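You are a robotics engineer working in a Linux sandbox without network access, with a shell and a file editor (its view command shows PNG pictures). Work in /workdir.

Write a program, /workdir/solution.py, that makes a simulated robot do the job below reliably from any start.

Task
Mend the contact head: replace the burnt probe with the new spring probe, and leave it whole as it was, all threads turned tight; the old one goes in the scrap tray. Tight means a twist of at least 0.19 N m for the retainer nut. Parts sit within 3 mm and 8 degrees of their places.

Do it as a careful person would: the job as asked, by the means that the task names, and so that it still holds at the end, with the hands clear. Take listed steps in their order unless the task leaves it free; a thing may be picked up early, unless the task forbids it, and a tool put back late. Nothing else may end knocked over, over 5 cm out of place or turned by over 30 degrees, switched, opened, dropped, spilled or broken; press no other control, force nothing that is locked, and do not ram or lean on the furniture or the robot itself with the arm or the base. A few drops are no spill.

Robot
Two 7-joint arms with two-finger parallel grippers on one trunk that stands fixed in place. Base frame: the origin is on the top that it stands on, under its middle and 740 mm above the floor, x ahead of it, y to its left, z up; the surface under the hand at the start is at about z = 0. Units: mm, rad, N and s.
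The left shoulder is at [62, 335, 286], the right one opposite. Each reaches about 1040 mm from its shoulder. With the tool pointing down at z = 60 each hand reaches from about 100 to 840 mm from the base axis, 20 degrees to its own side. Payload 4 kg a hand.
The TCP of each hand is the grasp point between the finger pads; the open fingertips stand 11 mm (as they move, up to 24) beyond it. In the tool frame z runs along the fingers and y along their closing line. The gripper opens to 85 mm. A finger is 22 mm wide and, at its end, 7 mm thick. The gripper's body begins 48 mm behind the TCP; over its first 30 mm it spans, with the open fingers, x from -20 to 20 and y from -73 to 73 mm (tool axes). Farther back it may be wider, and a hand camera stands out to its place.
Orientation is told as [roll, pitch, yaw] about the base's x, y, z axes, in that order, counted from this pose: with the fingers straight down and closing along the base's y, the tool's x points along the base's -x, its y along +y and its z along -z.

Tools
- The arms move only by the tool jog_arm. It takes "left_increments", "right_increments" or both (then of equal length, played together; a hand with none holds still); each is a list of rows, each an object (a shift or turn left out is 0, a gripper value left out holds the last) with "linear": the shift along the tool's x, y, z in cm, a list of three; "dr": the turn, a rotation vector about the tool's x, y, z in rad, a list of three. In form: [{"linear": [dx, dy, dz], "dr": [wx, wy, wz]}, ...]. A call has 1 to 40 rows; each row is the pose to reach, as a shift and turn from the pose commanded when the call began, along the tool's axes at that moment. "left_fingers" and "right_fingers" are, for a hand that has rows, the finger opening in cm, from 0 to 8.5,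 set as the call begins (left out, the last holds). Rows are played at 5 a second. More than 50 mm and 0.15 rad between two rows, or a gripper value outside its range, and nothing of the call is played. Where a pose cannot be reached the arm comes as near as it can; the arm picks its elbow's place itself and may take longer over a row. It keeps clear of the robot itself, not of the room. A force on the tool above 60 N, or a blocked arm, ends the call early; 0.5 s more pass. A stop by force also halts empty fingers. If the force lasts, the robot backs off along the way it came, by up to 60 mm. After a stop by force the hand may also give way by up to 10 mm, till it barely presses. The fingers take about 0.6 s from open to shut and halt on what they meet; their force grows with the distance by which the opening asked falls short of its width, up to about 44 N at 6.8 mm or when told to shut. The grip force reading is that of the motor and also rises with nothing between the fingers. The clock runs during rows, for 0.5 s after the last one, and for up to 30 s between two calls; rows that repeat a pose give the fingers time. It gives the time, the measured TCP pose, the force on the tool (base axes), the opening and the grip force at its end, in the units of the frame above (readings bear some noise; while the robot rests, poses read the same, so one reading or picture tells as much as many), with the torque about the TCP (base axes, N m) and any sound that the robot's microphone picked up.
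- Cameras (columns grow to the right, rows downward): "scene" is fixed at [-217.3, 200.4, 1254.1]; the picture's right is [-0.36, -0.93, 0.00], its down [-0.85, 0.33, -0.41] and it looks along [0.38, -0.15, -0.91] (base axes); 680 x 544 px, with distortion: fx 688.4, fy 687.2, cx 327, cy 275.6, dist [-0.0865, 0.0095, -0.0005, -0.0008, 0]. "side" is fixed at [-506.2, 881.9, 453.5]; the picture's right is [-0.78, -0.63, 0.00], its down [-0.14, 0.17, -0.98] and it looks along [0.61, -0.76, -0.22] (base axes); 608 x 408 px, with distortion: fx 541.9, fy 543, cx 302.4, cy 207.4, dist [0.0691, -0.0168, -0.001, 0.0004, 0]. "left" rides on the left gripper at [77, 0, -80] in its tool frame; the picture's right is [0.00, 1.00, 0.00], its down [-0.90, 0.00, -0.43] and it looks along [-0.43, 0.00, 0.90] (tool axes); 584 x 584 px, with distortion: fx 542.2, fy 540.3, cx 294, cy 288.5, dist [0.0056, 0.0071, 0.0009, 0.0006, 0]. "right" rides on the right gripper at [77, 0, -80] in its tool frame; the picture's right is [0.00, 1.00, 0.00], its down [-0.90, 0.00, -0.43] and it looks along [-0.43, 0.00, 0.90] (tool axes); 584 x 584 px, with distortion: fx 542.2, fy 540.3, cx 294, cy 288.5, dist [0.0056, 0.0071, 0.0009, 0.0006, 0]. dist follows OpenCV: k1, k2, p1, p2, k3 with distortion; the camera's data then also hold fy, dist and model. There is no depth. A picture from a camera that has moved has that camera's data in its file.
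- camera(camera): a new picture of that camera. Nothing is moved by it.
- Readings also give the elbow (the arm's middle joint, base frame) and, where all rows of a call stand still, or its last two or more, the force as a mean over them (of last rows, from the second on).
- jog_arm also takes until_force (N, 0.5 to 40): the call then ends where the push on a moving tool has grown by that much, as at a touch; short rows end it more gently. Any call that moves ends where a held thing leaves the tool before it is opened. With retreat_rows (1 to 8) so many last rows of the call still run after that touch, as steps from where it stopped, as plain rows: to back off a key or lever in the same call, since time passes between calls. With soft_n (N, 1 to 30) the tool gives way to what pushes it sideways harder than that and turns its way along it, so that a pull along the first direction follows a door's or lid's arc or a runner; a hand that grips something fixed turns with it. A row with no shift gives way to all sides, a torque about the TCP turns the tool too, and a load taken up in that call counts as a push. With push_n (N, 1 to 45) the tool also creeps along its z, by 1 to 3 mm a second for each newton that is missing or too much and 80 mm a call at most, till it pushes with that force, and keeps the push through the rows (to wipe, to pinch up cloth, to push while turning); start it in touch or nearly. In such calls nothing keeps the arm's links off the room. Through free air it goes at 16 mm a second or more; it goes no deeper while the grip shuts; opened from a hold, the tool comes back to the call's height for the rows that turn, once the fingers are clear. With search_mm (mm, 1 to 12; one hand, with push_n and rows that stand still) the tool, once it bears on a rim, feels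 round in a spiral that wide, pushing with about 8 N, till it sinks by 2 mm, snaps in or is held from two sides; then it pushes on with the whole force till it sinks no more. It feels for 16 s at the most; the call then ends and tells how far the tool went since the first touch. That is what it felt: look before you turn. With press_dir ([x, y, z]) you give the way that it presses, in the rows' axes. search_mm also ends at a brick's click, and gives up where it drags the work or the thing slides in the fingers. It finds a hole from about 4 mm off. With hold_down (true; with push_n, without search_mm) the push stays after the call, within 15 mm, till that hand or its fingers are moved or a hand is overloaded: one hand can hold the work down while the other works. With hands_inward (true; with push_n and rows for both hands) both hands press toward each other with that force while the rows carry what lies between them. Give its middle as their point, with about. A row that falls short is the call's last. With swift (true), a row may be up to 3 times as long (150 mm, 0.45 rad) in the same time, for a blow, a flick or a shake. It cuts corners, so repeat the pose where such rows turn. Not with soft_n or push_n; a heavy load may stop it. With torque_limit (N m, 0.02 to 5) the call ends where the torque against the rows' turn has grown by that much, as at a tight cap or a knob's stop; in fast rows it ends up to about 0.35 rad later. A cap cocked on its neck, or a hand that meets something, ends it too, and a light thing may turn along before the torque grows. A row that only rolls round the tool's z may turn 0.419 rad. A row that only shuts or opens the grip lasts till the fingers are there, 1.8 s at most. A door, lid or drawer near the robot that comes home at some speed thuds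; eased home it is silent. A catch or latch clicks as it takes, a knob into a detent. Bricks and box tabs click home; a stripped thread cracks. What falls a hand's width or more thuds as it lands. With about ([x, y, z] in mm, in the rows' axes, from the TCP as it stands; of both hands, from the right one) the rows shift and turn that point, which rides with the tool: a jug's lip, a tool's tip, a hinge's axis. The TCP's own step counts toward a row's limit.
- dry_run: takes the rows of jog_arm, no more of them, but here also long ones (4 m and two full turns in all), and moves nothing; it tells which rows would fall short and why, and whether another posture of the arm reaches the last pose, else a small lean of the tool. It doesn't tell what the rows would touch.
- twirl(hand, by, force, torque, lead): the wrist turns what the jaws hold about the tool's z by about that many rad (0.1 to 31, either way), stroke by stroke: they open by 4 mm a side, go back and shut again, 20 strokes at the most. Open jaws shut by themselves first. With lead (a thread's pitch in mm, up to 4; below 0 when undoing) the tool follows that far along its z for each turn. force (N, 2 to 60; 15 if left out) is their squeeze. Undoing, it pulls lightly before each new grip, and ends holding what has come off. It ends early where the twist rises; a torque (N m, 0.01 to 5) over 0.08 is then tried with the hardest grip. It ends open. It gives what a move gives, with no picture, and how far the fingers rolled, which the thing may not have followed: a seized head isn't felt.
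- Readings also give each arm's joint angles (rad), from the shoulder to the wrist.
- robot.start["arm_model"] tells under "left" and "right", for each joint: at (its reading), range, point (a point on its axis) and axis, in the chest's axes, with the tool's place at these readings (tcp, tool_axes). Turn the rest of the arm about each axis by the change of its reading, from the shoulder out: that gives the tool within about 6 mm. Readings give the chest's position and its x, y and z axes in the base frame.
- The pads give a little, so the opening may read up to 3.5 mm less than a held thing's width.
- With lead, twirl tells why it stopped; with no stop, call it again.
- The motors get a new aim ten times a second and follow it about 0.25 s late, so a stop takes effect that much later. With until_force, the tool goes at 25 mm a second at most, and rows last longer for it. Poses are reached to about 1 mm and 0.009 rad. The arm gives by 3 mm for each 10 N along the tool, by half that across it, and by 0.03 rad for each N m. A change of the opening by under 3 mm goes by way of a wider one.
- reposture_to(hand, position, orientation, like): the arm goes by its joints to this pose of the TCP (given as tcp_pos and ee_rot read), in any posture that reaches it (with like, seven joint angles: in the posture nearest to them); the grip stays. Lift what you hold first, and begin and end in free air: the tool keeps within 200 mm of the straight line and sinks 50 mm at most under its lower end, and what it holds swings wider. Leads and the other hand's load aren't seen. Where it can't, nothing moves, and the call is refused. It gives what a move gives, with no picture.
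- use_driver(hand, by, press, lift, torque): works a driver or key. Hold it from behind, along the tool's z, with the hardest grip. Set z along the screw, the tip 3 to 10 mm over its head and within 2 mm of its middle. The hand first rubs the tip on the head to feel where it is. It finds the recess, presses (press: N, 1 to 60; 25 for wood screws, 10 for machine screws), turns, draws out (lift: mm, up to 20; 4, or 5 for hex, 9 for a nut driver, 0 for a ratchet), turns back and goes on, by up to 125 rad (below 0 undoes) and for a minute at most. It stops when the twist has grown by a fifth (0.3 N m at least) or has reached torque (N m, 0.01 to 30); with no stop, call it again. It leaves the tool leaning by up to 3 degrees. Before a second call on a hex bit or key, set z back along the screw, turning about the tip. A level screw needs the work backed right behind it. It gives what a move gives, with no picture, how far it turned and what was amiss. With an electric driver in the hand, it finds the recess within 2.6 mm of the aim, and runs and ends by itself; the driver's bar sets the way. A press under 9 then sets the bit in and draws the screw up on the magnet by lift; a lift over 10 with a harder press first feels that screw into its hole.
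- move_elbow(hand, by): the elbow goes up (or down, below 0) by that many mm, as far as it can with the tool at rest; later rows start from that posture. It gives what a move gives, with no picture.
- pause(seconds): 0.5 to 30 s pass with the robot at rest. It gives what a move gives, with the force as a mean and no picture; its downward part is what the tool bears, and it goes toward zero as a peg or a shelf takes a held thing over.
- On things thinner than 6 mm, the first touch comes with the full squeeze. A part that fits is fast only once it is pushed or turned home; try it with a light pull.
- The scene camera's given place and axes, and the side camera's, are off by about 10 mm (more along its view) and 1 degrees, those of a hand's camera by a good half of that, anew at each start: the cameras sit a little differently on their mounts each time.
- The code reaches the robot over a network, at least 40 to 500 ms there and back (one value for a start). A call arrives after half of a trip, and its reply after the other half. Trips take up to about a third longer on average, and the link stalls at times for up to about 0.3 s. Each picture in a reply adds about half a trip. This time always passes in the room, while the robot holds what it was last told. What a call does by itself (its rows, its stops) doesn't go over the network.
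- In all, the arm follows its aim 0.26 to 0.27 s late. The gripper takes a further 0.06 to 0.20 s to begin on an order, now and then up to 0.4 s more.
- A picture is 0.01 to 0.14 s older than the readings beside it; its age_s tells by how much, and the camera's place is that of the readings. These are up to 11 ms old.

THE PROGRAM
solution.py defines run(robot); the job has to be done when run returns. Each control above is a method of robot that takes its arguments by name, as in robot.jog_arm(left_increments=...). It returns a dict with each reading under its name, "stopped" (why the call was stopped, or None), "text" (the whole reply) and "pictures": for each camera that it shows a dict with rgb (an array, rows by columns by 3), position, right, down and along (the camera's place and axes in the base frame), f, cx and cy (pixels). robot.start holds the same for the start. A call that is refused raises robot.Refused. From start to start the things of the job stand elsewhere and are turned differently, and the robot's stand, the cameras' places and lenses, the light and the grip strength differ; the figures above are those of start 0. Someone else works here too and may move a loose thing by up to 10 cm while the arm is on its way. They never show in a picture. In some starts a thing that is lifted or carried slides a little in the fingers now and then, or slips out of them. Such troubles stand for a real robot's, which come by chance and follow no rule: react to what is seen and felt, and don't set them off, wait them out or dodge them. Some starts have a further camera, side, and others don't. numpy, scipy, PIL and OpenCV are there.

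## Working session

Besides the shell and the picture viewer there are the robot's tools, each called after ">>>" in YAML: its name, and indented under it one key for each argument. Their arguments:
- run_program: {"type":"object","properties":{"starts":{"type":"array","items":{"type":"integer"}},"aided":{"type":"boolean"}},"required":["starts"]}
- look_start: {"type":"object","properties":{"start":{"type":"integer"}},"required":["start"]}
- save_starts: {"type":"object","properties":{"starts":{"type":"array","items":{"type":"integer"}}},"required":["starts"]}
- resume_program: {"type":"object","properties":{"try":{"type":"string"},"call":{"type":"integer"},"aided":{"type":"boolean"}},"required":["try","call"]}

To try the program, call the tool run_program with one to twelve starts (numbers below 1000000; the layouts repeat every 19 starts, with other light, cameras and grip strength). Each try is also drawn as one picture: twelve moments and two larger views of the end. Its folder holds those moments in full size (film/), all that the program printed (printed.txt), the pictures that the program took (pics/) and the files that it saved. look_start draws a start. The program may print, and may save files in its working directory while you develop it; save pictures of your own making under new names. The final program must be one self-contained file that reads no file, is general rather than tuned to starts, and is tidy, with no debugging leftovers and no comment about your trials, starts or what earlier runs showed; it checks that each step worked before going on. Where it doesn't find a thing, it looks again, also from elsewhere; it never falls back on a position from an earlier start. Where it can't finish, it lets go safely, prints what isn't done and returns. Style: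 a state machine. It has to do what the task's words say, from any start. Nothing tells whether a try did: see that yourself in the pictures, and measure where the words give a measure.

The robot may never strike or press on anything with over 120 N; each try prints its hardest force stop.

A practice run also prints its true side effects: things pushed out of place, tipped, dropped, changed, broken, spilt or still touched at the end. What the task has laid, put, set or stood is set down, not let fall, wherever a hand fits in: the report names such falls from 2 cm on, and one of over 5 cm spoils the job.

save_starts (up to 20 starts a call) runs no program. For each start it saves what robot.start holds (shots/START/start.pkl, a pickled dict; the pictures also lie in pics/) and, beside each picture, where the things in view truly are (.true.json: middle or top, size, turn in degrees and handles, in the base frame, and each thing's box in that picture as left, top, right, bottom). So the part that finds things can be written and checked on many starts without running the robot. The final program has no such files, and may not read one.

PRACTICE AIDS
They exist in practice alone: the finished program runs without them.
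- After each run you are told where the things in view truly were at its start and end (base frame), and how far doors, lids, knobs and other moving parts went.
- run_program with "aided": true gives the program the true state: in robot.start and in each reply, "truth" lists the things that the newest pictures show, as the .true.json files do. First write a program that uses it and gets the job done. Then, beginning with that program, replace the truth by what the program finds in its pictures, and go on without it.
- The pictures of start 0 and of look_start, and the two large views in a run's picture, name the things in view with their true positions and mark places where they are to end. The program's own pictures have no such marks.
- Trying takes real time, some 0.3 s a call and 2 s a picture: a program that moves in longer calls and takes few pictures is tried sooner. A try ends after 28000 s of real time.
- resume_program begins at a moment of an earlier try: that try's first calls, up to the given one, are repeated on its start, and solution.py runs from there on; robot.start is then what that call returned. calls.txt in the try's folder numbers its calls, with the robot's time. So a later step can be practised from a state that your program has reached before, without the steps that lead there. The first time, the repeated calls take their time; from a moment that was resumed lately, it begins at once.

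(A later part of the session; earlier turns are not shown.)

```bash
cd /workdir; cat src/c_view.py src/d_fit.py src/d_sight.py
```

```text
# ---------------------------------------------------------------- pictures

MAT_BLUENESS = 0.16   # half the log ratio of the bench mat's blue to its red in white light


def ramp(values, zero, one):
    return np.clip((values - zero) / (one - zero), 0, 1)


def camera_pose(picture):
    pose = np.eye(4)
    pose[:3, :3] = Rotation.from_matrix(np.transpose([picture[key] for key in ('right', 'down', 'along')])).as_matrix()
    pose[:3, 3] = picture['position']
    return pose


def sample(image, pixels):
    """The image's values at these (column, row) places; zero outside it."""
    flat = np.nan_to_num(pixels.reshape(-1, 2), nan=-9).astype(np.float32)
    padded = np.pad(flat, ((0, -len(flat) % 512), (0, 0))).reshape(-1, 512, 2)
    return cv2.remap(image, padded, None, cv2.INTER_LINEAR).ravel()[:len(flat)].reshape(pixels.shape[:-1])


def grown(mask, by):
    """A mask with its edge moved outward by so many pixels, or inward if that is below 0."""
    if by < 0:
        return np.uint8(cv2.distanceTransform(np.pad(mask, 1), cv2.DIST_L2, 5)[1:-1, 1:-1] > -by)
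    return np.uint8(cv2.distanceTransform(1 - mask, cv2.DIST_L2, 5) <= by)


def finger_pieces(opening):
    """The parts of the gripper that its own camera sees, in the tool frame."""
    side, tip = opening / 2, finger_tip(opening)
    right = [prism([(x, y) for x in (-11.5, 11.5) for y in (side, side + 8)], tip - 40, tip + 1),
             np.r_[prism([(x, side + y) for x in (-12, 12) for y in (8, 13)], tip - 40, tip - 8),
                   prism([(x, side + y) for x in (-14, 14) for y in (3, 22)], tip - 50, tip - 32)],
             np.r_[prism([(x, side + y) for x in (-20, 20) for y in (3, 26)], tip - 60, tip - 38),
                   prism([(x, y) for x in (-20, 20) for y in (20, 78)], -70, tip - 70)]]
    return right + [piece * [1, -1, 1] for piece in right]


class View:
    """A picture with its camera, and its colours as measured against the blue bench mat."""

    def __init__(self, picture, arm=None):
        self.arm = arm
        self.given = camera_pose(picture)
        self.tool, self.opening = (arm.pose.copy(), arm.width) if arm else (None, None)
        self.focal = np.array([picture['f'], picture.get('fy', picture['f'])])
        self.centre = np.array([picture['cx'], picture['cy']])
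        self.distortion = picture.get('dist', [0] * 5)
        rgb = cv2.GaussianBlur(picture['rgb'].astype(np.float32), (0, 0), 0.7)
        logs = np.log(rgb + 6)
        warm = (logs[..., 0] - logs[..., 2]) / 2
        mat = warm <= max(min(-0.085, np.percentile(warm, 10) + 0.05), np.percentile(warm, 1))
        grey = np.exp(np.median(logs[mat], axis=0) + [MAT_BLUENESS, 0, -MAT_BLUENESS])
        logs = np.log(rgb + 6 * grey / grey.mean())
        red, green, blue = np.moveaxis(logs - np.median(logs[mat], axis=0), -1, 0)
        self.warm, self.verdant, self.light = np.float16([(red - blue) / 2, green - (red + blue) / 2, (red + green + blue) / 3])

    @property
    def camera(self):
        return self.tool @ self.arm.mount if self.arm else self.given

    def colour(self, name):
        """How well each pixel matches a colour, from 0 to 1."""
        warm, verdant, light = (image.astype(np.float32) for image in (self.warm, self.verdant, self.light))
        neutral = ramp(np.abs(verdant), 0.09, 0.05) * ramp(warm, 0.4, 0.3)
        return {'bench': lambda: ramp(np.hypot(warm, verdant), 0.1, 0.04),
                'thing': lambda: ramp(warm, 0.01, 0.17),
                'grey': lambda: ramp(warm, 0.02, 0.14) * neutral * ramp(light, -1.1, -0.8),
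                'paper': lambda: ramp(warm, 0.03, 0.18) * neutral * ramp(light, -0.6, -0.3),
                'green': lambda: ramp(verdant, 0.02, 0.14) * ramp(warm, 0.5, 0.38),
                'brass': lambda: ramp(verdant - 0.14 * warm, 0.0, 0.08) * ramp(warm, 0.26, 0.4),
                'brown': lambda: np.maximum(0.5 * ramp(light, -0.4, -0.8),
                                            ramp(warm, 0.17, 0.25) * ramp(verdant, 0.06, 0.01)
                                            * ramp(warm + 0.3 * light, 0.44, 0.34) * ramp(light, -0.3, -0.6)),
                'orange': lambda: ramp(warm, 0.15, 0.55) * ramp(verdant, 0.12, 0.05),
                'dark': lambda: ramp(light, 0.2, -1.2)}[name]()

    def glass(self, shown):
        """Votes for a clear thing where the mat shows: 1 within the outline of its fine lines, below 0 on plain mat."""
        matlike = np.float32(grown(np.uint8((np.hypot(self.warm, self.verdant) < 0.12) * shown), -4))
        light = cv2.GaussianBlur(self.light.astype(np.float32), (0, 0), 0.9)
        slopes = np.dstack([cv2.Sobel(light, -1, 1, 0), cv2.Sobel(light, -1, 0, 1)]) * matlike[..., None]
        slopes -= cv2.blur(slopes, (11, 11)) / np.maximum(cv2.blur(matlike, (11, 11)), 0.01)[..., None] * matlike[..., None]
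        lines = 0
        for angle in np.arange(12) * np.pi / 12:
            normal, stroke = np.float32([np.cos(angle), np.sin(angle)]), np.zeros((21, 21), np.uint8)
            cv2.line(stroke, *(np.int32(16 * (10 + side * normal[::-1] * [1, -1])) for side in (-9, 9)), 255, 1, cv2.LINE_AA, 4)
            lines = np.maximum(lines, np.abs(cv2.filter2D(slopes @ normal, -1, stroke / np.float32(stroke.sum()))))
        marked = np.uint8(lines > 3 * np.median(lines[matlike > 0])) if matlike.any() else np.uint8(matlike)
        _, blobs, stats, _ = cv2.connectedComponentsWithStats(grown(marked, 3))
        within = np.zeros_like(marked)
        for blob in np.flatnonzero(stats[1:, cv2.CC_STAT_AREA] > 900) + 1:
            cv2.fillConvexPoly(within, cv2.convexHull(cv2.findNonZero(marked * (blobs == blob))), 1)
        return (1.5 * grown(within, -4) - 0.5) * matlike

    def pixels(self, points):
        """Where points given in the camera's frame appear; nan far outside the picture."""
        flat = points[..., :2] / np.maximum(points[..., 2:], 1)
        x, y, square = flat[..., 0], flat[..., 1], (flat ** 2).sum(-1)
        k1, k2, p1, p2, k3 = self.distortion
        near = np.minimum(square, 0.8)
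        gain = 1 + near * (k1 + near * (k2 + near * k3))
        shift = np.stack([2 * p1 * x * y + p2 * (square + 2 * x * x), p1 * (square + 2 * y * y) + 2 * p2 * x * y], -1)
        return (flat * gain[..., None] + shift * (square < 0.8)[..., None]) * self.focal + self.centre

    def project(self, points):
        return self.pixels(moved(inverse(self.camera), points))

    def cover(self, pieces, margin=0):
        """A mask of what convex pieces, given in the base frame, cover in the picture."""
        mask = np.zeros(self.warm.shape, np.uint8)
        for piece in pieces:
            points = moved(inverse(self.camera), piece)
            ahead = points[:, 2] > 20
            cuts = [a + (b - a) * (a[2] - 20) / (a[2] - b[2]) for a in points[ahead] for b in points[~ahead]]
            if ahead.any():
                corners = np.round(self.pixels(np.array([*points[ahead], *cuts]))).astype(np.int32)
                cv2.fillConvexPoly(mask, cv2.convexHull(corners), 1)
        return cv2.dilate(mask, np.ones((2 * margin + 1, 2 * margin + 1), np.uint8))

    def open_to_view(self, hiding=(), margin=3):
        """1 where neither the camera's own fingers nor the hiding pieces show."""
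        fingers = [moved(self.tool, piece) for piece in finger_pieces(self.opening)] if self.arm else []
        return (1 - self.cover([*fingers, *hiding], margin)).astype(np.float32)

    def over_mat(self):
        """1 within the outline of all that shows of the bench mat."""
        mask = np.zeros(self.warm.shape, np.float32)
        mat = cv2.erode(np.uint8(self.colour('bench') * self.open_to_view() > 0.5), np.ones((9, 9)))
        return cv2.fillConvexPoly(mask, cv2.convexHull(cv2.findNonZero(mat)), 1) if mat.any() else mask


# ---------------------------------------------------------------- finding things in pictures

def inner_points(pieces):
    """Points well inside convex pieces."""
    points = []
    for piece in pieces:
        middle = piece.mean(0)
        corners = piece[::max(1, len(piece) // 12)]
        points += [middle + (corners - middle) * share for share in (0.35, 0.75)]
    return np.concatenate(points)


def outer_points(pieces, margin):
    """Points on the bench that ring the footprint of convex pieces."""
    footprint = np.concatenate(pieces)[:, :2]
    angles = np.linspace(0, 2 * np.pi, 16, endpoint=False)
    grown = (footprint[:, None] + margin * np.c_[np.cos(angles), np.sin(angles)]).reshape(-1, 2)
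    ring = cv2.convexHull(grown.astype(np.float32))[:, 0]
    ring = np.r_[ring, ring[:1]]
    way = np.r_[0, np.cumsum(length(np.diff(ring, axis=0)))]
    marks = np.linspace(0, way[-1], 24, endpoint=False)
    return np.c_[np.interp(marks, way, ring[:, 0]), np.interp(marks, way, ring[:, 1]), np.zeros(24)]


def search(views, marks, centre, radius, step, yaws, hiding=()):
    """Slide and turn a pattern over the bench; gives its best pose and score.

    Each mark is (points, colour, weight). A mark adds its weight times the mean
    match at those of its points that are seen, less where few of them are.
    """
    border = int(max(length(points[:, :2]).max() for points, _, _ in marks) / step) + 2
    count = 2 * int(radius / step) + 1
    ticks = (np.arange(count + 2 * border) - border - count // 2) * step
    grid = np.stack(np.meshgrid(centre[0] + ticks, centre[1] + ticks, indexing='ij'), -1)
    masks = [view.open_to_view(hiding) for view in views]
    colours = {name: [view.colour(name) * mask for view, mask in zip(views, masks)]
               for name in {colour for _, colour, _ in marks}}
    layers = {}

    def layer(colour, height):
        if (colour, height) not in layers:
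            points = np.concatenate([grid, np.full(grid.shape[:2] + (1,), height)], -1)
            places = [view.project(points) for view in views]
            seen = sum(sample(mask, place) for mask, place in zip(masks, places))
            match = sum(sample(image, place) for image, place in zip(colours[colour], places))
            layers[colour, height] = np.stack([match / np.maximum(seen, 1), np.minimum(seen, 1)])
        return layers[colour, height]

    best = -np.inf, None
    for yaw in yaws:
        score = 0
        for points, colour, weight in marks:
            cells = np.round(moved(frame(yaw=yaw), points) / step).astype(int)
            match, seen = sum(layer(colour, k * step)[:, border + i:, border + j:][:, :count, :count]
                              for i, j, k in cells) / len(cells)
            score = score + weight * match / np.maximum(seen, 0.6)
        i, j = np.unravel_index(score.argmax(), score.shape)
        if score[i, j] > best[0]:
            best = score[i, j], frame(*grid[border + i, border + j], yaw=yaw)
    return best[1], best[0]


def outline(view, pieces, to_camera):
    """Points on the outline of convex pieces: in their own frame, in the picture, and the outward normals."""
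    flats = [view.pixels(moved(to_camera, piece)).astype(np.float32) for piece in pieces]
    orders = [cv2.convexHull(flat, returnPoints=False)[:, 0] for flat in flats]
    points, normals = [], []
    for index, (piece, flat, order) in enumerate(zip(pieces, flats, orders)):
        following = np.roll(order, -1)
        edges = flat[following] - flat[order]
        way = np.r_[0, np.cumsum(length(edges))]
        count = int(np.clip(way[-1] / 4, 16, 160))
        marks = (np.arange(count) + 0.5) * way[-1] / count
        edge = np.searchsorted(way, marks) - 1
        share = ((marks - way[edge]) / length(edges)[edge])[:, None]
        normal = edges[edge, ::-1] * [1, -1] / length(edges)[edge, None]
        places = flat[order[edge]] + share * edges[edge]
        others = [flats[k][orders[k]] for k in range(len(pieces)) if k != index]
        bare = [all(cv2.pointPolygonTest(hull, tuple(map(float, place)), True) < -1 for hull in others)
                for place in places]
        points.append((piece[order[edge]] * (1 - share) + piece[following[edge]] * share)[bare])
        normals.append(normal[bare])
    points = np.concatenate(points)
    return points, view.pixels(moved(to_camera, points)), np.concatenate(normals)


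def edges(image, mask, places, normals, reach):
    """How far out along its normal each place has a falling edge, whether it has one, whether it is in view."""
    offsets = np.arange(-reach - 2.5, reach + 2.6, 0.5)
    profiles = sample(image, places[:, None] + offsets[:, None] * normals[:, None])
    sums = np.cumsum(np.pad(profiles, ((0, 0), (1, 0))), axis=1)
    fall = (sums[:, 5:-6] - sums[:, :-11] - sums[:, 11:] + sums[:, 6:-5]) / 5
    offsets = offsets[5:-5]
    peak = np.clip((fall * (1 - 0.4 * np.abs(offsets) / reach)).argmax(1), 1, len(offsets) - 2)
    before, top, after = (fall[np.arange(len(fall)), peak + k] for k in (-1, 0, 1))
    offset = offsets[peak] + 0.5 * np.clip((after - before) / np.maximum(2 * (2 * top - before - after), 1e-6), -1, 1)
    shown = [sample(mask, places + normals * shift[:, None]) > 0.99 for shift in (0 * offset, offset - 3, offset + 3)]
    return offset, (top > 0.15) & np.all(shown, axis=0), shown[0]


def align(targets, to_camera, spread, reaches):
    """Fit outlines to colour edges; gives the parameters and the share of the outline that fits.

    Each target is (view, pieces, colour, mask). to_camera(parameters, view) is the
    pose of the pieces in the camera's frame. The parameters start at zero and are
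    expected within their spread. Each colour may bleed over its edge by a pixel or so.
    """
    views = list({id(target[0]): target[0] for target in targets}.values())
    colours = sorted({target[2] for target in targets})
    images = {key: view.colour(key[1]) for key, view in {(id(t[0]), t[2]): t[0] for t in targets}.items()}
    count, spread = len(spread), np.r_[spread, np.full(len(colours), 0.3)]
    parameters, share = np.zeros(len(spread)), 0.0
    for reach in reaches:
        matches, expected = [], 0
        for view, pieces, colour, mask in targets:
            points, places, normals = outline(view, pieces, to_camera(parameters[:count], view))
            offset, found, shown = edges(images[id(view), colour], mask, places, normals, reach)
            matches.append((view, count + colours.index(colour), points[found],
                            (places + normals * offset[:, None])[found], normals[found]))
            expected += shown.sum()
        if sum(len(match[2]) for match in matches) < 12:
            return parameters[:count], 0.0

        def misfit(values):
            poses = {id(view): to_camera(values[:count], view) for view in views}
            return np.concatenate([((view.pixels(moved(poses[id(view)], points)) - places) * normals).sum(1)
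                                   + values[bleed] for view, bleed, points, places, normals in matches]
                                  + [values / spread])

        solution = least_squares(misfit, parameters, x_scale=spread, loss='soft_l1', f_scale=max(0.5, reach / 8),
                                 max_nfev=15)
        parameters = solution.x
        share = (np.abs(solution.fun[:-len(spread)]) < 2).sum() / max(expected, 1)
    return parameters[:count], share


def refine(shape, pose, views, hiding=(), spread=(10, 10, 0.2), reaches=(12, 6, 3)):
    """Shift and turn a shape that rests on a level surface till it fits the pictures."""
    def placed(values):
        return frame(*pose[:2, 3] + values[:2], yaw=values[2]) @ frame(*-pose[:2, 3]) @ pose

    targets = [(view, shape.face(pose), shape.colour, view.open_to_view(hiding)) for view in views]
    values, share = align(targets, lambda values, view: inverse(view.camera) @ placed(values), spread, reaches)
    return placed(values), share


def head_marks():
    top = [(x, y, 72) for x in (-58, -40, -20, 20, 40, 58) for y in (-6, 6)]
    rim = [(x, y, 10) for x in (-98, -60, -25, 25, 60, 98) for y in (-30, 30)] + [(-98, 0, 10), (98, 0, 10)]
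    ring = outer_points(HEAD.pieces[:1], 16)
    return [(np.array(top, float), 'green', 0.45), (np.array(rim, float), 'thing', 0.2),
            (ring, 'bench', 0.35), (ring, 'paper', -0.35)]


def leaflet_marks():
    face = moved(LEAFLET.sheet, [(x, 0, z) for x in np.linspace(-195, 195, 7) for z in (14, 70, 160, 270)])
    foot = moved(LEAFLET.sheet, [(x, 0, 14) for x in np.linspace(-198, 198, 15)])
    ahead = np.array([(x, -14, 0) for x in np.linspace(-198, 198, 15)] + [(x, 10, 0) for x in (-226, 226)] * 2, float)
    return [(face, 'thing', 0.3), (face, 'bench', -0.6), (foot, 'paper', 0.4), (foot, 'bench', -0.4),
            (ahead, 'bench', 0.3), (ahead, 'paper', -0.4)]


def plain_marks(shape):
    return [(inner_points(shape.face(np.eye(4))), shape.colour, 1.0), (outer_points(shape.pieces, 9), shape.colour, -1.0)]


def calibrate(arm, head, views):
    """Fit the hand camera's mount and the head's place to views of the head from several sides.

    The head's whole outline gives a first fit, its bolts and its plate's edge the fine one.
    """
    mount, retainer = arm.mount, moved(frame(z=SEATS[RETAINER]), RETAINER.pieces[0])
    spread = [10, 10, 15, 0.02, 0.02, 0.02, 10, 10, 0.03]

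    def poses(values):
        return mount @ frame(*values[:6]), head @ frame(values[6], values[7], yaw=values[8])

    def to_camera(values, view):
        new_mount, new_head = poses(values)
        return inverse(view.tool @ new_mount) @ new_head

    targets = [(view, HEAD.pieces[:2] + [retainer], 'thing', view.open_to_view(margin=12)) for view in views]
    mount, head = poses(align(targets, to_camera, spread, (40, 30, 20, 10, 5))[0])
    arm.mount, targets = mount, []
    for view in views:
        mask = view.open_to_view([moved(head, piece) for piece in HEAD.pieces[1:] + [retainer]], 4)
        targets += [(view, HEAD.pieces[:1], 'thing', mask)] + [(view, [bolt], 'dark', mask) for bolt in BOLTS]
    values, share = align(targets, to_camera, spread, (5, 3, 2))
    arm.mount, head = poses(values)
    return head, share


class Sighting:
    """What some views say about a part that may lie anyhow within a radius of a place.

    Each pixel votes for or against belonging to it, and a pose scores the votes
    within its outlines. Pixels off the mat or of things that look like the part
    say nothing, and those of things that may hide it say little against it.
    """

    def __init__(self, part, views, centre, radius, alike, hiding):
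        self.part, self.views, self.centre, self.radius = part, views, np.array(centre[:2]), radius
        around = drum(radius, 0, 150, *self.centre)
        self.cameras = [inverse(view.camera) for view in views]
        self.random = np.random.default_rng(0)
        self.votes = []
        for view in views:
            shown = view.open_to_view(alike) * view.over_mat()
            votes = view.glass(shown) if part is GUARD else (2 * view.colour(part.colour) - 1) * shown
            votes = np.where(view.cover(hiding, 2), np.maximum(votes, -0.3), votes)
            _, blobs, stats, _ = cv2.connectedComponentsWithStats(np.uint8(votes > 0))
            largest = 4 * np.prod(np.sort(part.size)[1:]) * (view.focal[0] / view.camera[2, 3]) ** 2
            mute = (blobs > 0) & ((stats[blobs, cv2.CC_STAT_AREA] > largest) | (view.cover([around]) == 0))
            self.votes.append(np.where(mute, 0, votes))

    def tally(self, poses, images=None):
        """For each pose the sum of the votes within its outlines, and their area, both in square mm."""
        faces = [self.part.face(pose) for pose in poses]
        points = np.concatenate([moved(pose, piece) for pose, face in zip(poses, faces) for piece in face])
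        sums = np.zeros((len(poses), 2))
        for view, camera, votes in zip(self.views, self.cameras, images or self.votes):
            pixels = np.clip(np.round(view.pixels(moved(camera, points))), -300, 900).astype(np.int32)
            scales = (moved(camera, np.array(poses)[:, :3] @ np.r_[self.part.middle, 1])[:, 2] / view.focal[0]) ** 2
            for index, face in enumerate(faces):
                count = sum(map(len, face))
                flat, pixels = pixels[:count], pixels[count:]
                x, y, wide, high = cv2.boundingRect(flat)
                window = votes[max(y, 0):max(y + high, 0), max(x, 0):max(x + wide, 0)]
                if window.size:
                    mask, flat = np.zeros(window.shape, np.uint8), flat - np.int32([max(x, 0), max(y, 0)])
                    for piece in face:
                        cv2.fillConvexPoly(mask, cv2.convexHull(flat[:len(piece)]), 1)
                        flat = flat[len(piece):]
                    area = cv2.countNonZero(mask) * scales[index]
                    sums[index] += cv2.mean(window, mask)[0] * area, area
        return sums.T

    def match(self, pose):
        """From -1 to 1, how well the pixels that have a say bear out a pose."""
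        votes, area = self.tally([pose])[:, 0]
        cast = self.tally([pose], [np.abs(image) for image in self.votes])[0, 0]
        return votes / max(cast, 0.5 * area, 50.0 * len(self.views))

    def guesses(self, poses):
        """These poses, turned at random and shifted level to where a view has the part's colour."""
        poses = np.array([frame(yaw=yaw) for yaw in self.random.uniform(0, 2 * np.pi, len(poses))]) @ poses
        for view, votes, batch in zip(self.views, self.votes, np.array_split(poses, len(self.views))):
            weights = np.maximum(cv2.blur(votes, (7, 7)) - 0.2, 1e-9).astype(float).ravel()
            picks = self.random.choice(weights.size, len(batch), p=weights / weights.sum())
            flat = (np.c_[np.unravel_index(picks, votes.shape)[::-1]] - view.centre) / view.focal
            eye, rays = view.camera[:3, 3], np.c_[flat, np.ones(len(batch))] @ view.camera[:3, :3].T
            middles = batch[:, :3] @ np.r_[self.part.middle, 1]
            spots = eye + rays * ((middles[:, 2] - eye[2]) / np.minimum(rays[:, 2], -0.3))[:, None]
            batch[:, :2, 3] += spots[:, :2] - middles[:, :2]
        return poses

    def improve(self, poses, reach, solids=(), level=True):
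        """The best pose that steps of up to this reach lead to from these poses, and its score.

        A level step only slides the part and turns it about the vertical. It may not sink into the solids.
        """
        part = self.part

        def scored(poses):
            ribs = carried(poses, part.ribs)
            sunk = np.maximum(0, -1.5 - np.minimum(gaps(ribs, solids), ribs[..., 2]).min(1))
            astray = np.maximum(0, length(ribs[..., :2].mean(1) - self.centre) - self.radius)
            votes, area = self.tally(poses)
            return votes - 0.03 * (sunk + astray) * area - astray

        arms = np.array([length(np.delete(part.size, axis)) / 2.5 for axis in range(3)])
        scores = scored(poses)
        for limit in np.geomspace(reach, 0.8, 12 if level else 36):
            keep = np.argsort(-scores)[:6]
            parents = poses[self.random.choice(keep, 48)]
            steps = self.random.normal(size=(48, 6)) * limit * self.random.uniform(0.15, 1, (48, 1))
            turns = np.einsum('nij,nj->ni', parents[:, :3, :3], steps[:, 3:] / arms)
            if level:
                steps[:, 2], turns = 0, turns * [0, 0, 1]
            children = parents.copy()
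            children[:, :3, :3] = Rotation.from_rotvec(turns).as_matrix() @ parents[:, :3, :3]
            children[:, :3, 3] += steps[:, :3] + (parents - children)[:, :3, :3] @ part.middle
            poses, scores = np.r_[poses[keep], children], np.r_[scores[keep], scored(children)]
        return poses[scores.argmax()], scores.max()

    def both_ways(self, poses, solids=(), level=True):
        """Improve poses, and for a round part also its best pose turned end for end."""
        reach = self.part.size.max() / 6
        pose, score = self.improve(poses, reach, solids, level)
        if not self.part.round or abs(pose[2, 2]) > 0.95:
            return pose, score
        middle = moved(pose, self.part.middle)
        twin = frame(*middle, np.pi) @ frame(*-middle) @ pose
        return max((pose, score), self.improve(twin[None], reach, solids, level), key=lambda found: found[1])

    def at_rest(self, solids=()):
        """The best pose and score for each way in which the part can rest on the bench."""
        return [self.both_ways(self.guesses(np.array([rest] * 300)), solids) for rest in self.part.rests]

    def best_pose(self, seats, solids):
        """The pose that fits best: at rest on the bench, at one of the seats, or askew against a solid."""
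        part = self.part
        found = self.at_rest(solids) + [self.improve(seat[None], 1) for seat in seats]
        pose, score = max(found, key=lambda item: item[1])
        score += 0.05 * abs(score)
        leaning = np.array([frame(pitch=pitch, roll=roll) @ frame(*-part.middle)
                            for pitch, roll in self.random.uniform(-np.pi / 2, np.pi / 2, (500, 2)) * [1, 1 + part.round]])
        leaning[:, 2, 3] -= carried(leaning, part.corners)[..., 2].min(1)
        perched = leaning + self.random.uniform(0, 80, (500, 1, 1)) * (frame(z=1) - np.eye(4))
        for starts in (self.guesses(leaning), self.guesses(perched), *(item[0][None] for item in found[-3:])):
            askew, better = self.both_ways(starts, solids, level=False)
            if better > score and gaps(moved(askew, part.filling), solids).min() < 5:
                pose, score = askew, better
        return pose
```

```bash
cd /workdir; cat src/e_arm.py src/f_space.py
```

```text
# ---------------------------------------------------------------- arms

READING_AXES = np.diag([-1.0, 1.0, -1.0])   # the tool's axes where its turn reads zero
WIDE_OPEN = 85.0
OVER_ALL = 330.0                            # a height of the TCP that clears all things on the bench
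CROSSING = 32


class Arm:
    """One arm: its readings, its reach and its moves."""

    def __init__(self, robot, side):
        self.robot, self.side = robot, side
        start, model = robot.start, robot.start['arm_model'][side]
        chest = np.eye(4)
        chest[:3, :3] = np.transpose(start['chest axes'])
        chest[:3, 3] = start['chest position']
        self.model_joints = np.array(model['at'])
        self.limits = np.array(model['range']).T
        self.points = moved(chest, model['point'])
        self.axes = np.array(model['axis']) @ chest[:3, :3].T
        self.axes /= length(self.axes)[:, None]
        self.model_tool = np.eye(4)
        self.model_tool[:3, :3] = np.transpose(model['tool_axes'])
        self.model_tool[:3, 3] = model['tcp']
        self.model_tool = chest @ self.model_tool
        self.shoulder = np.r_[self.points[0, :2], self.points[1, 2]]
        self.upper, self.fore, self.hand = length(np.diff(
            [*self.points[[1, 3, 5]], self.model_tool[:3, 3]], axis=0))
        self.roll_sense = np.sign(self.axes[6] @ self.model_tool[:3, 2])
        self.read(start)
        self.aim = self.pose.copy()
        self.opening = self.width
        self.home = raised(self.stance, max(0.0, 380 - self.stance[2]))
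        self.mount = inverse(self.pose) @ camera_pose(start['pictures'][side])
        self.parked = False
        self.snapped = False     # whether a catch was last heard to take, rather than to let go

    def read(self, reply):
        side = self.side
        self.pose = np.eye(4)
        self.pose[:3, :3] = Rotation.from_euler('xyz', reply[side + '_ee_rot']).as_matrix() @ READING_AXES
        self.pose[:3, 3] = reply[side + '_tcp_pos']
        self.stance = stance_of(self.pose)
        self.width = reply[side + '_width']
        self.force = np.array(reply.get(side + '_mean force', reply[side + '_force']))
        self.moment = np.array(reply[side + '_moment'])
        self.joints = np.array(reply[side + '_joint angles'])
        self.elbow = np.array(reply[side + '_elbow'])

    def call(self, control, **arguments):
        reply = getattr(self.robot, control)(**arguments)
        self.read(reply)
        heard = ' '.join(line for line in reply['text'].splitlines() if line.startswith('heard'))
        if 'snap' in heard or 'pop' in heard:
            self.snapped = heard.rfind('snap') > heard.rfind('pop')
        return reply

    def mishap(self, stop):
        return Trouble(f'the {self.side} arm was stopped: {stop}', weight=1 if 'left the tool' in stop else 4)

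    def settle(self):
        self.call('pause', seconds=0.5)

    def twirl(self, **options):
        """Turn what is between the fingers; gives the reply's text."""
        reply = self.call('twirl', hand=self.side, **options)
        self.aim = self.pose.copy()
        return reply['text']

    def look(self):
        self.settle()
        return View(self.robot.camera(camera=self.side)['pictures'][self.side], self)

    # Reach

    def links(self, stances):
        """Elbow and wrist for each stance with the elbow up, and whether the arm gets there."""
        poses = tool_poses(stances)
        along = poses[..., :3, 2]
        wrist = poses[..., :3, 3] - self.hand * along
        span = wrist - self.shoulder
        reach, radius = length(span), np.maximum(length(span[..., :2]), 1)
        cosine = (self.upper ** 2 + reach ** 2 - self.fore ** 2) / (2 * self.upper * reach)
        rise = np.arctan2(span[..., 2], radius) + np.arccos(np.clip(cosine, -1, 1))
        elbow = self.shoulder + self.upper * np.concatenate(
            [span[..., :2] * (np.cos(rise) / radius)[..., None], np.sin(rise)[..., None]], -1)
        forearm = np.einsum('...i,...ij->...j', wrist - elbow, poses[..., :3, :3]) / self.fore
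        bend = np.arccos(np.clip(forearm[..., 2], -1, 1))
        roll = np.arctan2(forearm[..., 1], forearm[..., 0])
        slack = np.minimum.reduce([(reach - 256) / 100, (722 - reach) / 100, (radius - 180) / 100,
                                   (length(poses[..., :2, 3] - self.shoulder[:2]) - 150) / 100,
                                   1.92 - bend, bend - 0.3, 2.5 - np.abs(roll)])
        return elbow, wrist, slack

    def azimuth(self, points):
        points = np.asarray(points)
        return np.arctan2(points[..., 1] - self.shoulder[1], points[..., 0] - self.shoulder[0])

    def chain(self, joints):
        """The tool's pose, the elbow and the wrist at these joint angles."""
        poses = [np.eye(4)]
        for point, axis, turn in zip(self.points, self.axes, joints - self.model_joints):
            step = np.eye(4)
            step[:3, :3] = Rotation.from_rotvec(axis * turn).as_matrix()
            step[:3, 3] = point - step[:3, :3] @ point
            poses.append(poses[-1] @ step)
        return poses[7] @ self.model_tool, moved(poses[3], self.points[3]), moved(poses[5], self.points[5])

    def posture(self, stance):
        """Joint angles that reach a stance with the elbow up."""
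        goal, azimuth = tool_poses(stance), self.azimuth(stance)

        def misfit(joints):
            error = inverse(goal) @ self.chain(joints)[0]
            return np.r_[error[:3, 3], 300 * Rotation.from_matrix(error[:3, :3]).as_rotvec(), 30 * joints[2]]

        guess = [azimuth * self.axes[0, 2], 0.3, 0, 1.6, 0, 1.3, -self.roll_sense * wrap(stance[3] - azimuth)]
        return least_squares(misfit, np.clip(guess, *(0.95 * self.limits)), bounds=self.limits).x

    def routes(self, goal):
        """Ways to a stance in batches, the shortest first: up, across by way of a third place, down.

        Each way is a list of stances from over the aim to the goal; the first CROSSING of them lead across.
        """
        ends = np.array([stance_of(self.aim), goal])
        rolled = -self.roll_sense * self.joints[6]
        twists = ends[:, 3] - self.azimuth(ends)
        ends[:, 3] = rolled + wrap(twists[0] - rolled), wrap(twists[1])
        heights, detours = np.arange(ends[:, 2].min(), max(OVER_ALL, ends[:, 2].min() + 1), 25), range(-240, 241, 60)
        knots = []
        for height, x, y, share in itertools.product(heights, detours, detours, (0.5, 0.0, 1.0)):
            first, last = np.maximum(ends, [-np.inf, -np.inf, height, -np.inf, -np.inf])
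            between = first + (last - first) * [0.5, 0.5, 0.5, share, share] + [x, y, 0, 0, 0]
            knots.append([ends[0], first, between, last, ends[1]])
        knots = np.array(knots)
        knots = knots[np.argsort(length(np.diff(knots, axis=1) * [1, 1, 1, 30, 30]).sum(1), kind='stable')]
        for batch in np.array_split(knots, len(knots) // 60):
            ways = np.concatenate([np.linspace(batch[:, k], batch[:, k + 1], count, axis=1)
                                   for k, count in ((1, CROSSING // 2), (2, CROSSING // 2), (3, 8))], axis=1)
            ways[..., 3] += self.azimuth(ways)
            yield ways

    def can_follow(self, ways):
        """Whether each way is in reach and does not swing round while the upper arm stands upright."""
        elbow, wrist, slack = self.links(ways)
        outward = wrist[..., :2] - self.shoulder[:2]
        lean = ((elbow[..., :2] - self.shoulder[:2]) * outward).sum(-1) / length(outward) / self.upper
        swing = (np.abs(wrap(np.diff(self.azimuth(wrist)))) * (lean[:, 1:] < 0.15)).sum(1)
        return (swing < 0.25) & (slack.min(1) > min(0.0, self.links(stance_of(self.aim))[2] - 0.03))

    # Moves

    def rows(self, poses):
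        steps = inverse(self.aim) @ np.asarray(poses)
        return [{'linear': (step[:3, 3] / 10).tolist(),
                 'dr': Rotation.from_matrix(step[:3, :3]).as_rotvec().tolist()} for step in steps]

    def play(self, poses, opening=None, **stops):
        """Play tool poses as rows; if one of the stops asked for ended the move, gives the reason."""
        for first in range(0, len(poses), 40):
            batch, options = poses[first:first + 40], dict(stops)
            if opening is not None:
                self.opening = opening
                options[self.side + '_fingers'] = opening / 10
            reply = self.call('jog_arm', **{self.side + '_increments': self.rows(batch)}, **options)
            if reply['stopped']:
                self.aim = self.pose.copy()
                if not stops or 'left the tool' in reply['stopped']:
                    raise self.mishap(reply['stopped'])
                return reply['stopped']
            self.aim = np.array(batch[-1])
        return ''

    def follow(self, legs, step=40.0, **options):
        """Go along lists of stances in rows of about this length, pausing at the end of each."""
        poses = []
        for leg in legs:
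            leg = np.array(leg, float)
            leg[:, 3] = np.unwrap(leg[:, 3])
            change = np.diff(leg, axis=0)
            effort = np.r_[0, np.cumsum(np.maximum(length(change[:, :3]) / step, length(change[:, 3:]) / 0.13))]
            if effort[-1] > 1e-3:
                marks = np.linspace(0, effort[-1], int(effort[-1]) + 2)
                rows = np.transpose([np.interp(marks, effort, column) for column in leg.T])
                poses += [*tool_poses(rows[1:]), *tool_poses(leg[[-1, -1]])]
        return self.play(poses or [tool_poses(legs[-1][-1])], **options)

    def line(self, goal, step=40.0, **options):
        return self.follow([[stance_of(self.aim), goal]], step, **options)

    def lift(self, by, step=40.0, **options):
        return self.line(raised(stance_of(self.aim), by), step, **options)

    def feel_down(self, height, force=4.0, step=1.5):
        """Sink to this height of the TCP; gives whether something stopped the tool on the way."""
        goal, unloaded = stance_of(self.aim), self.force[2]
        step, goal[2] = max(step, (goal[2] - height) / 36), height
        touched = self.line(goal, step, until_force=force) or self.force[2] > unloaded + force + 1
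        if touched:
            self.settle()
            self.aim = tool_poses(np.r_[goal[:2], self.stance[2], goal[3:]])
        return touched

    def feel_for(self, height, below):
        """Sink till the tool is stopped, which is due at this height of the TCP; gives whether it was."""
        return self.feel_down(height + 12, 4, 5) or self.feel_down(height - below, 3)

    def trim(self, goal):
        """Correct what a move in free air has left of its way to a stance."""
        for _ in range(4):
            self.settle()
            error = self.stance - goal
            if length(error[:2]) < 0.8 and abs(error[2]) < 1.2 and length(wrap(error[3:])) < 0.012:
                return
            if length(wrap(error[3:])) >= 0.012:
                self.aim = self.pose.copy()
            self.aim[:3, 3] = self.stance[:3]
            self.line(goal, 10)
        self.settle()
        if length(self.stance[:3] - goal[:3]) > 3:
            raise Trouble(f'the {self.side} arm does not reach its goal')

    def fingers(self, opening):
        self.play([self.aim], opening)
        self.settle()

    def keep_elbow_up(self):
        if abs(self.joints[2]) > 0.45:
            self.call('move_elbow', hand=self.side, by=200)

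    def reposture(self, pose, joints):
        """Go to a pose by the joints; gives whether the arm found a way."""
        turn = Rotation.from_matrix(pose[:3, :3] @ READING_AXES).as_euler('xyz')
        try:
            reply = self.call('reposture_to', hand=self.side, position=pose[:3, 3].tolist(),
                              orientation=turn.tolist(), like=np.asarray(joints).tolist())
        except self.robot.Refused:
            return False
        self.aim = np.array(self.pose if reply['stopped'] else pose)
        if reply['stopped']:
            raise self.mishap(reply['stopped'])
        return True

    def rise(self, height=OVER_ALL):
        if self.aim[2, 3] < height:
            self.lift(height - self.aim[2, 3])

    def park(self):
        """Hold the hand high over the way from the shoulder to where it stood."""
        if not self.parked:
            self.rise()
            joints = np.array([self.azimuth(self.home) * self.axes[0, 2], 0, 0, 0.4, 0, 1.9, self.joints[6]])
            self.parked = self.reposture(self.chain(joints)[0], joints)

    def ready(self):
        """Bring the hand over its starting place with the elbow up and the wrist in mid range."""
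        self.rise()
        stance = np.r_[self.home[:3], self.azimuth(self.home), 0]
        if not self.reposture(tool_poses(stance), self.posture(stance)) and self.parked:
            raise Trouble(f'the {self.side} arm finds no way down to the bench')
        self.parked = False


# ---------------------------------------------------------------- clearance

def rod(start, end, radius):
    """A solid is (pose, half sizes, rounding): this one is a capsule."""
    start, end = np.asarray(start, float), np.asarray(end, float)
    way = end - start
    pose = frame(*(start + end) / 2, np.arctan2(way[1], way[0]), np.arctan2(-way[2], length(way[:2])))
    return pose, np.array([length(way) / 2, 0, 0]), radius


TRUNK = [rod((0, 0, 0), (0, 0, 40), 54), (frame(-25, 0, 85), np.array([100, 30, 18]), 0.0),
         rod((0, 0, 100), (-190, 0, 800), 24), (frame(-100, 0, 950), np.array([90, 140, 90]), 0.0)]
BENCH = frame(z=-500), np.array([3000, 3000, 500]), 0.0


def gaps(points, solids):
    """The distance from each point to the nearest solid."""
    flat = np.reshape(points, (-1, 3))
    nearest = np.full(len(flat), np.inf)
    for first in range(0, len(flat), 20000):
        batch, least = np.ascontiguousarray(flat[first:first + 20000].T, np.float32), nearest[first:first + 20000]
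        for pose, half, rounding in solids:
            axes = np.float32(pose[:3, :3].T)
            excess = np.abs(axes @ batch - axes @ np.float32(pose[:3, 3:])) - np.float32(half)[:, None]
            gap = np.sqrt((np.maximum(excess, 0) ** 2).sum(0)) + np.minimum(excess.max(0), 0)
            np.minimum(least, gap - rounding, out=least)
    return nearest.reshape(np.shape(points)[:-1])


def finger_tip(opening):
    """How far the fingertips stand beyond the TCP."""
    return np.interp(opening, [12, 25, 40, 60, 85], [24.2, 23.9, 22.6, 19.0, 11.0])


def hand_balls(opening):
    """Balls (x, y, z, radius) that cover the hand, in the tool frame."""
    side, tip = opening / 2, finger_tip(opening)
    half = [(x, side + 3.5, tip - 3, 3.6) for x in (-8, 0, 8)] + [(x, side + 5, tip - 14, 6) for x in (-5.5, 5.5)]
    half += [(0, side + 10, tip - 29, 12), (0, side + 14, tip - 45, 19), (0, side / 2 + 32, -45, 21),
             (0, side / 4 + 46, -68, 21), (0, 18, -62, 21), (60, 26, -154, 28)]
    middle = [(0, 0, -105, 42), (0, 0, -150, 48), (0, 0, -205, 50), (0, 0, -260, 50), (0, 0, -310, 55),
              (83, 0, -103, 28), (50, 0, -105, 22), (-42, 0, -107, 26)]
    return np.array(half + [(x, -y, z, r) for x, y, z, r in half] + middle, float)


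def load_balls(part, grip):
    """Balls that cover a part held at this pose in the tool frame."""
    radius = min(part.size[1:]) / 2
    spots = [np.linspace(low + radius, high - radius, int((high - low) / radius / 1.5) + 1)
             if high - low > 2 * radius else [(low + high) / 2]
             for low, high in zip(part.corners.min(0), part.corners.max(0))]
    centres = moved(grip, list(itertools.product(*spots)))
    return np.c_[centres, np.full(len(centres), radius)]


def clearance(arm, stances, balls, solids):
    """The least gap of hand and forearm at each stance."""
    centres = carried(tool_poses(stances), balls[:, :3])
    elbow, wrist, _ = arm.links(stances)
    forearm = np.stack([wrist + (elbow - wrist) * share for share in (0.25, 0.5, 0.75, 1.0)], -2)
    return np.minimum((gaps(centres, solids) - balls[:, 3]).min(-1), (gaps(forearm, solids) - 52).min(-1))


def tip_height(tools, opening):
    """How far the fingers' lowest corner is over the bench at each tool pose."""
    return tools[..., 2, 3] + finger_tip(opening) * tools[..., 2, 2] - 11 * np.abs(tools[..., 2, 0])


def bench_gap(tools, opening):
    """The like for the whole hand, whose body is to keep farther off; far below zero unless it points down."""
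    body = hand_balls(opening)
    body = body[body[:, 2] < -30]
    gap = np.minimum(tip_height(tools, opening), (carried(tools, body[:, :3])[..., 2] - body[:, 3]).min(-1) - 6)
    return np.where((np.abs(tools[..., 2, 1]) < 0.06) & (tools[..., 2, 2] < -0.36), gap, -999)


def arm_solids(arm, moving):
    """What an arm puts in the way: its column, and when it stands by also its links."""
    solids = [rod(arm.shoulder * [1, 1, 0], arm.shoulder, 54)]
    if not moving:
        _, elbow, wrist = arm.chain(arm.joints)
        solids += [rod(arm.shoulder, elbow, 56), rod(elbow, wrist, 52), rod(wrist, arm.pose[:3, 3], 80)]
    return solids
```

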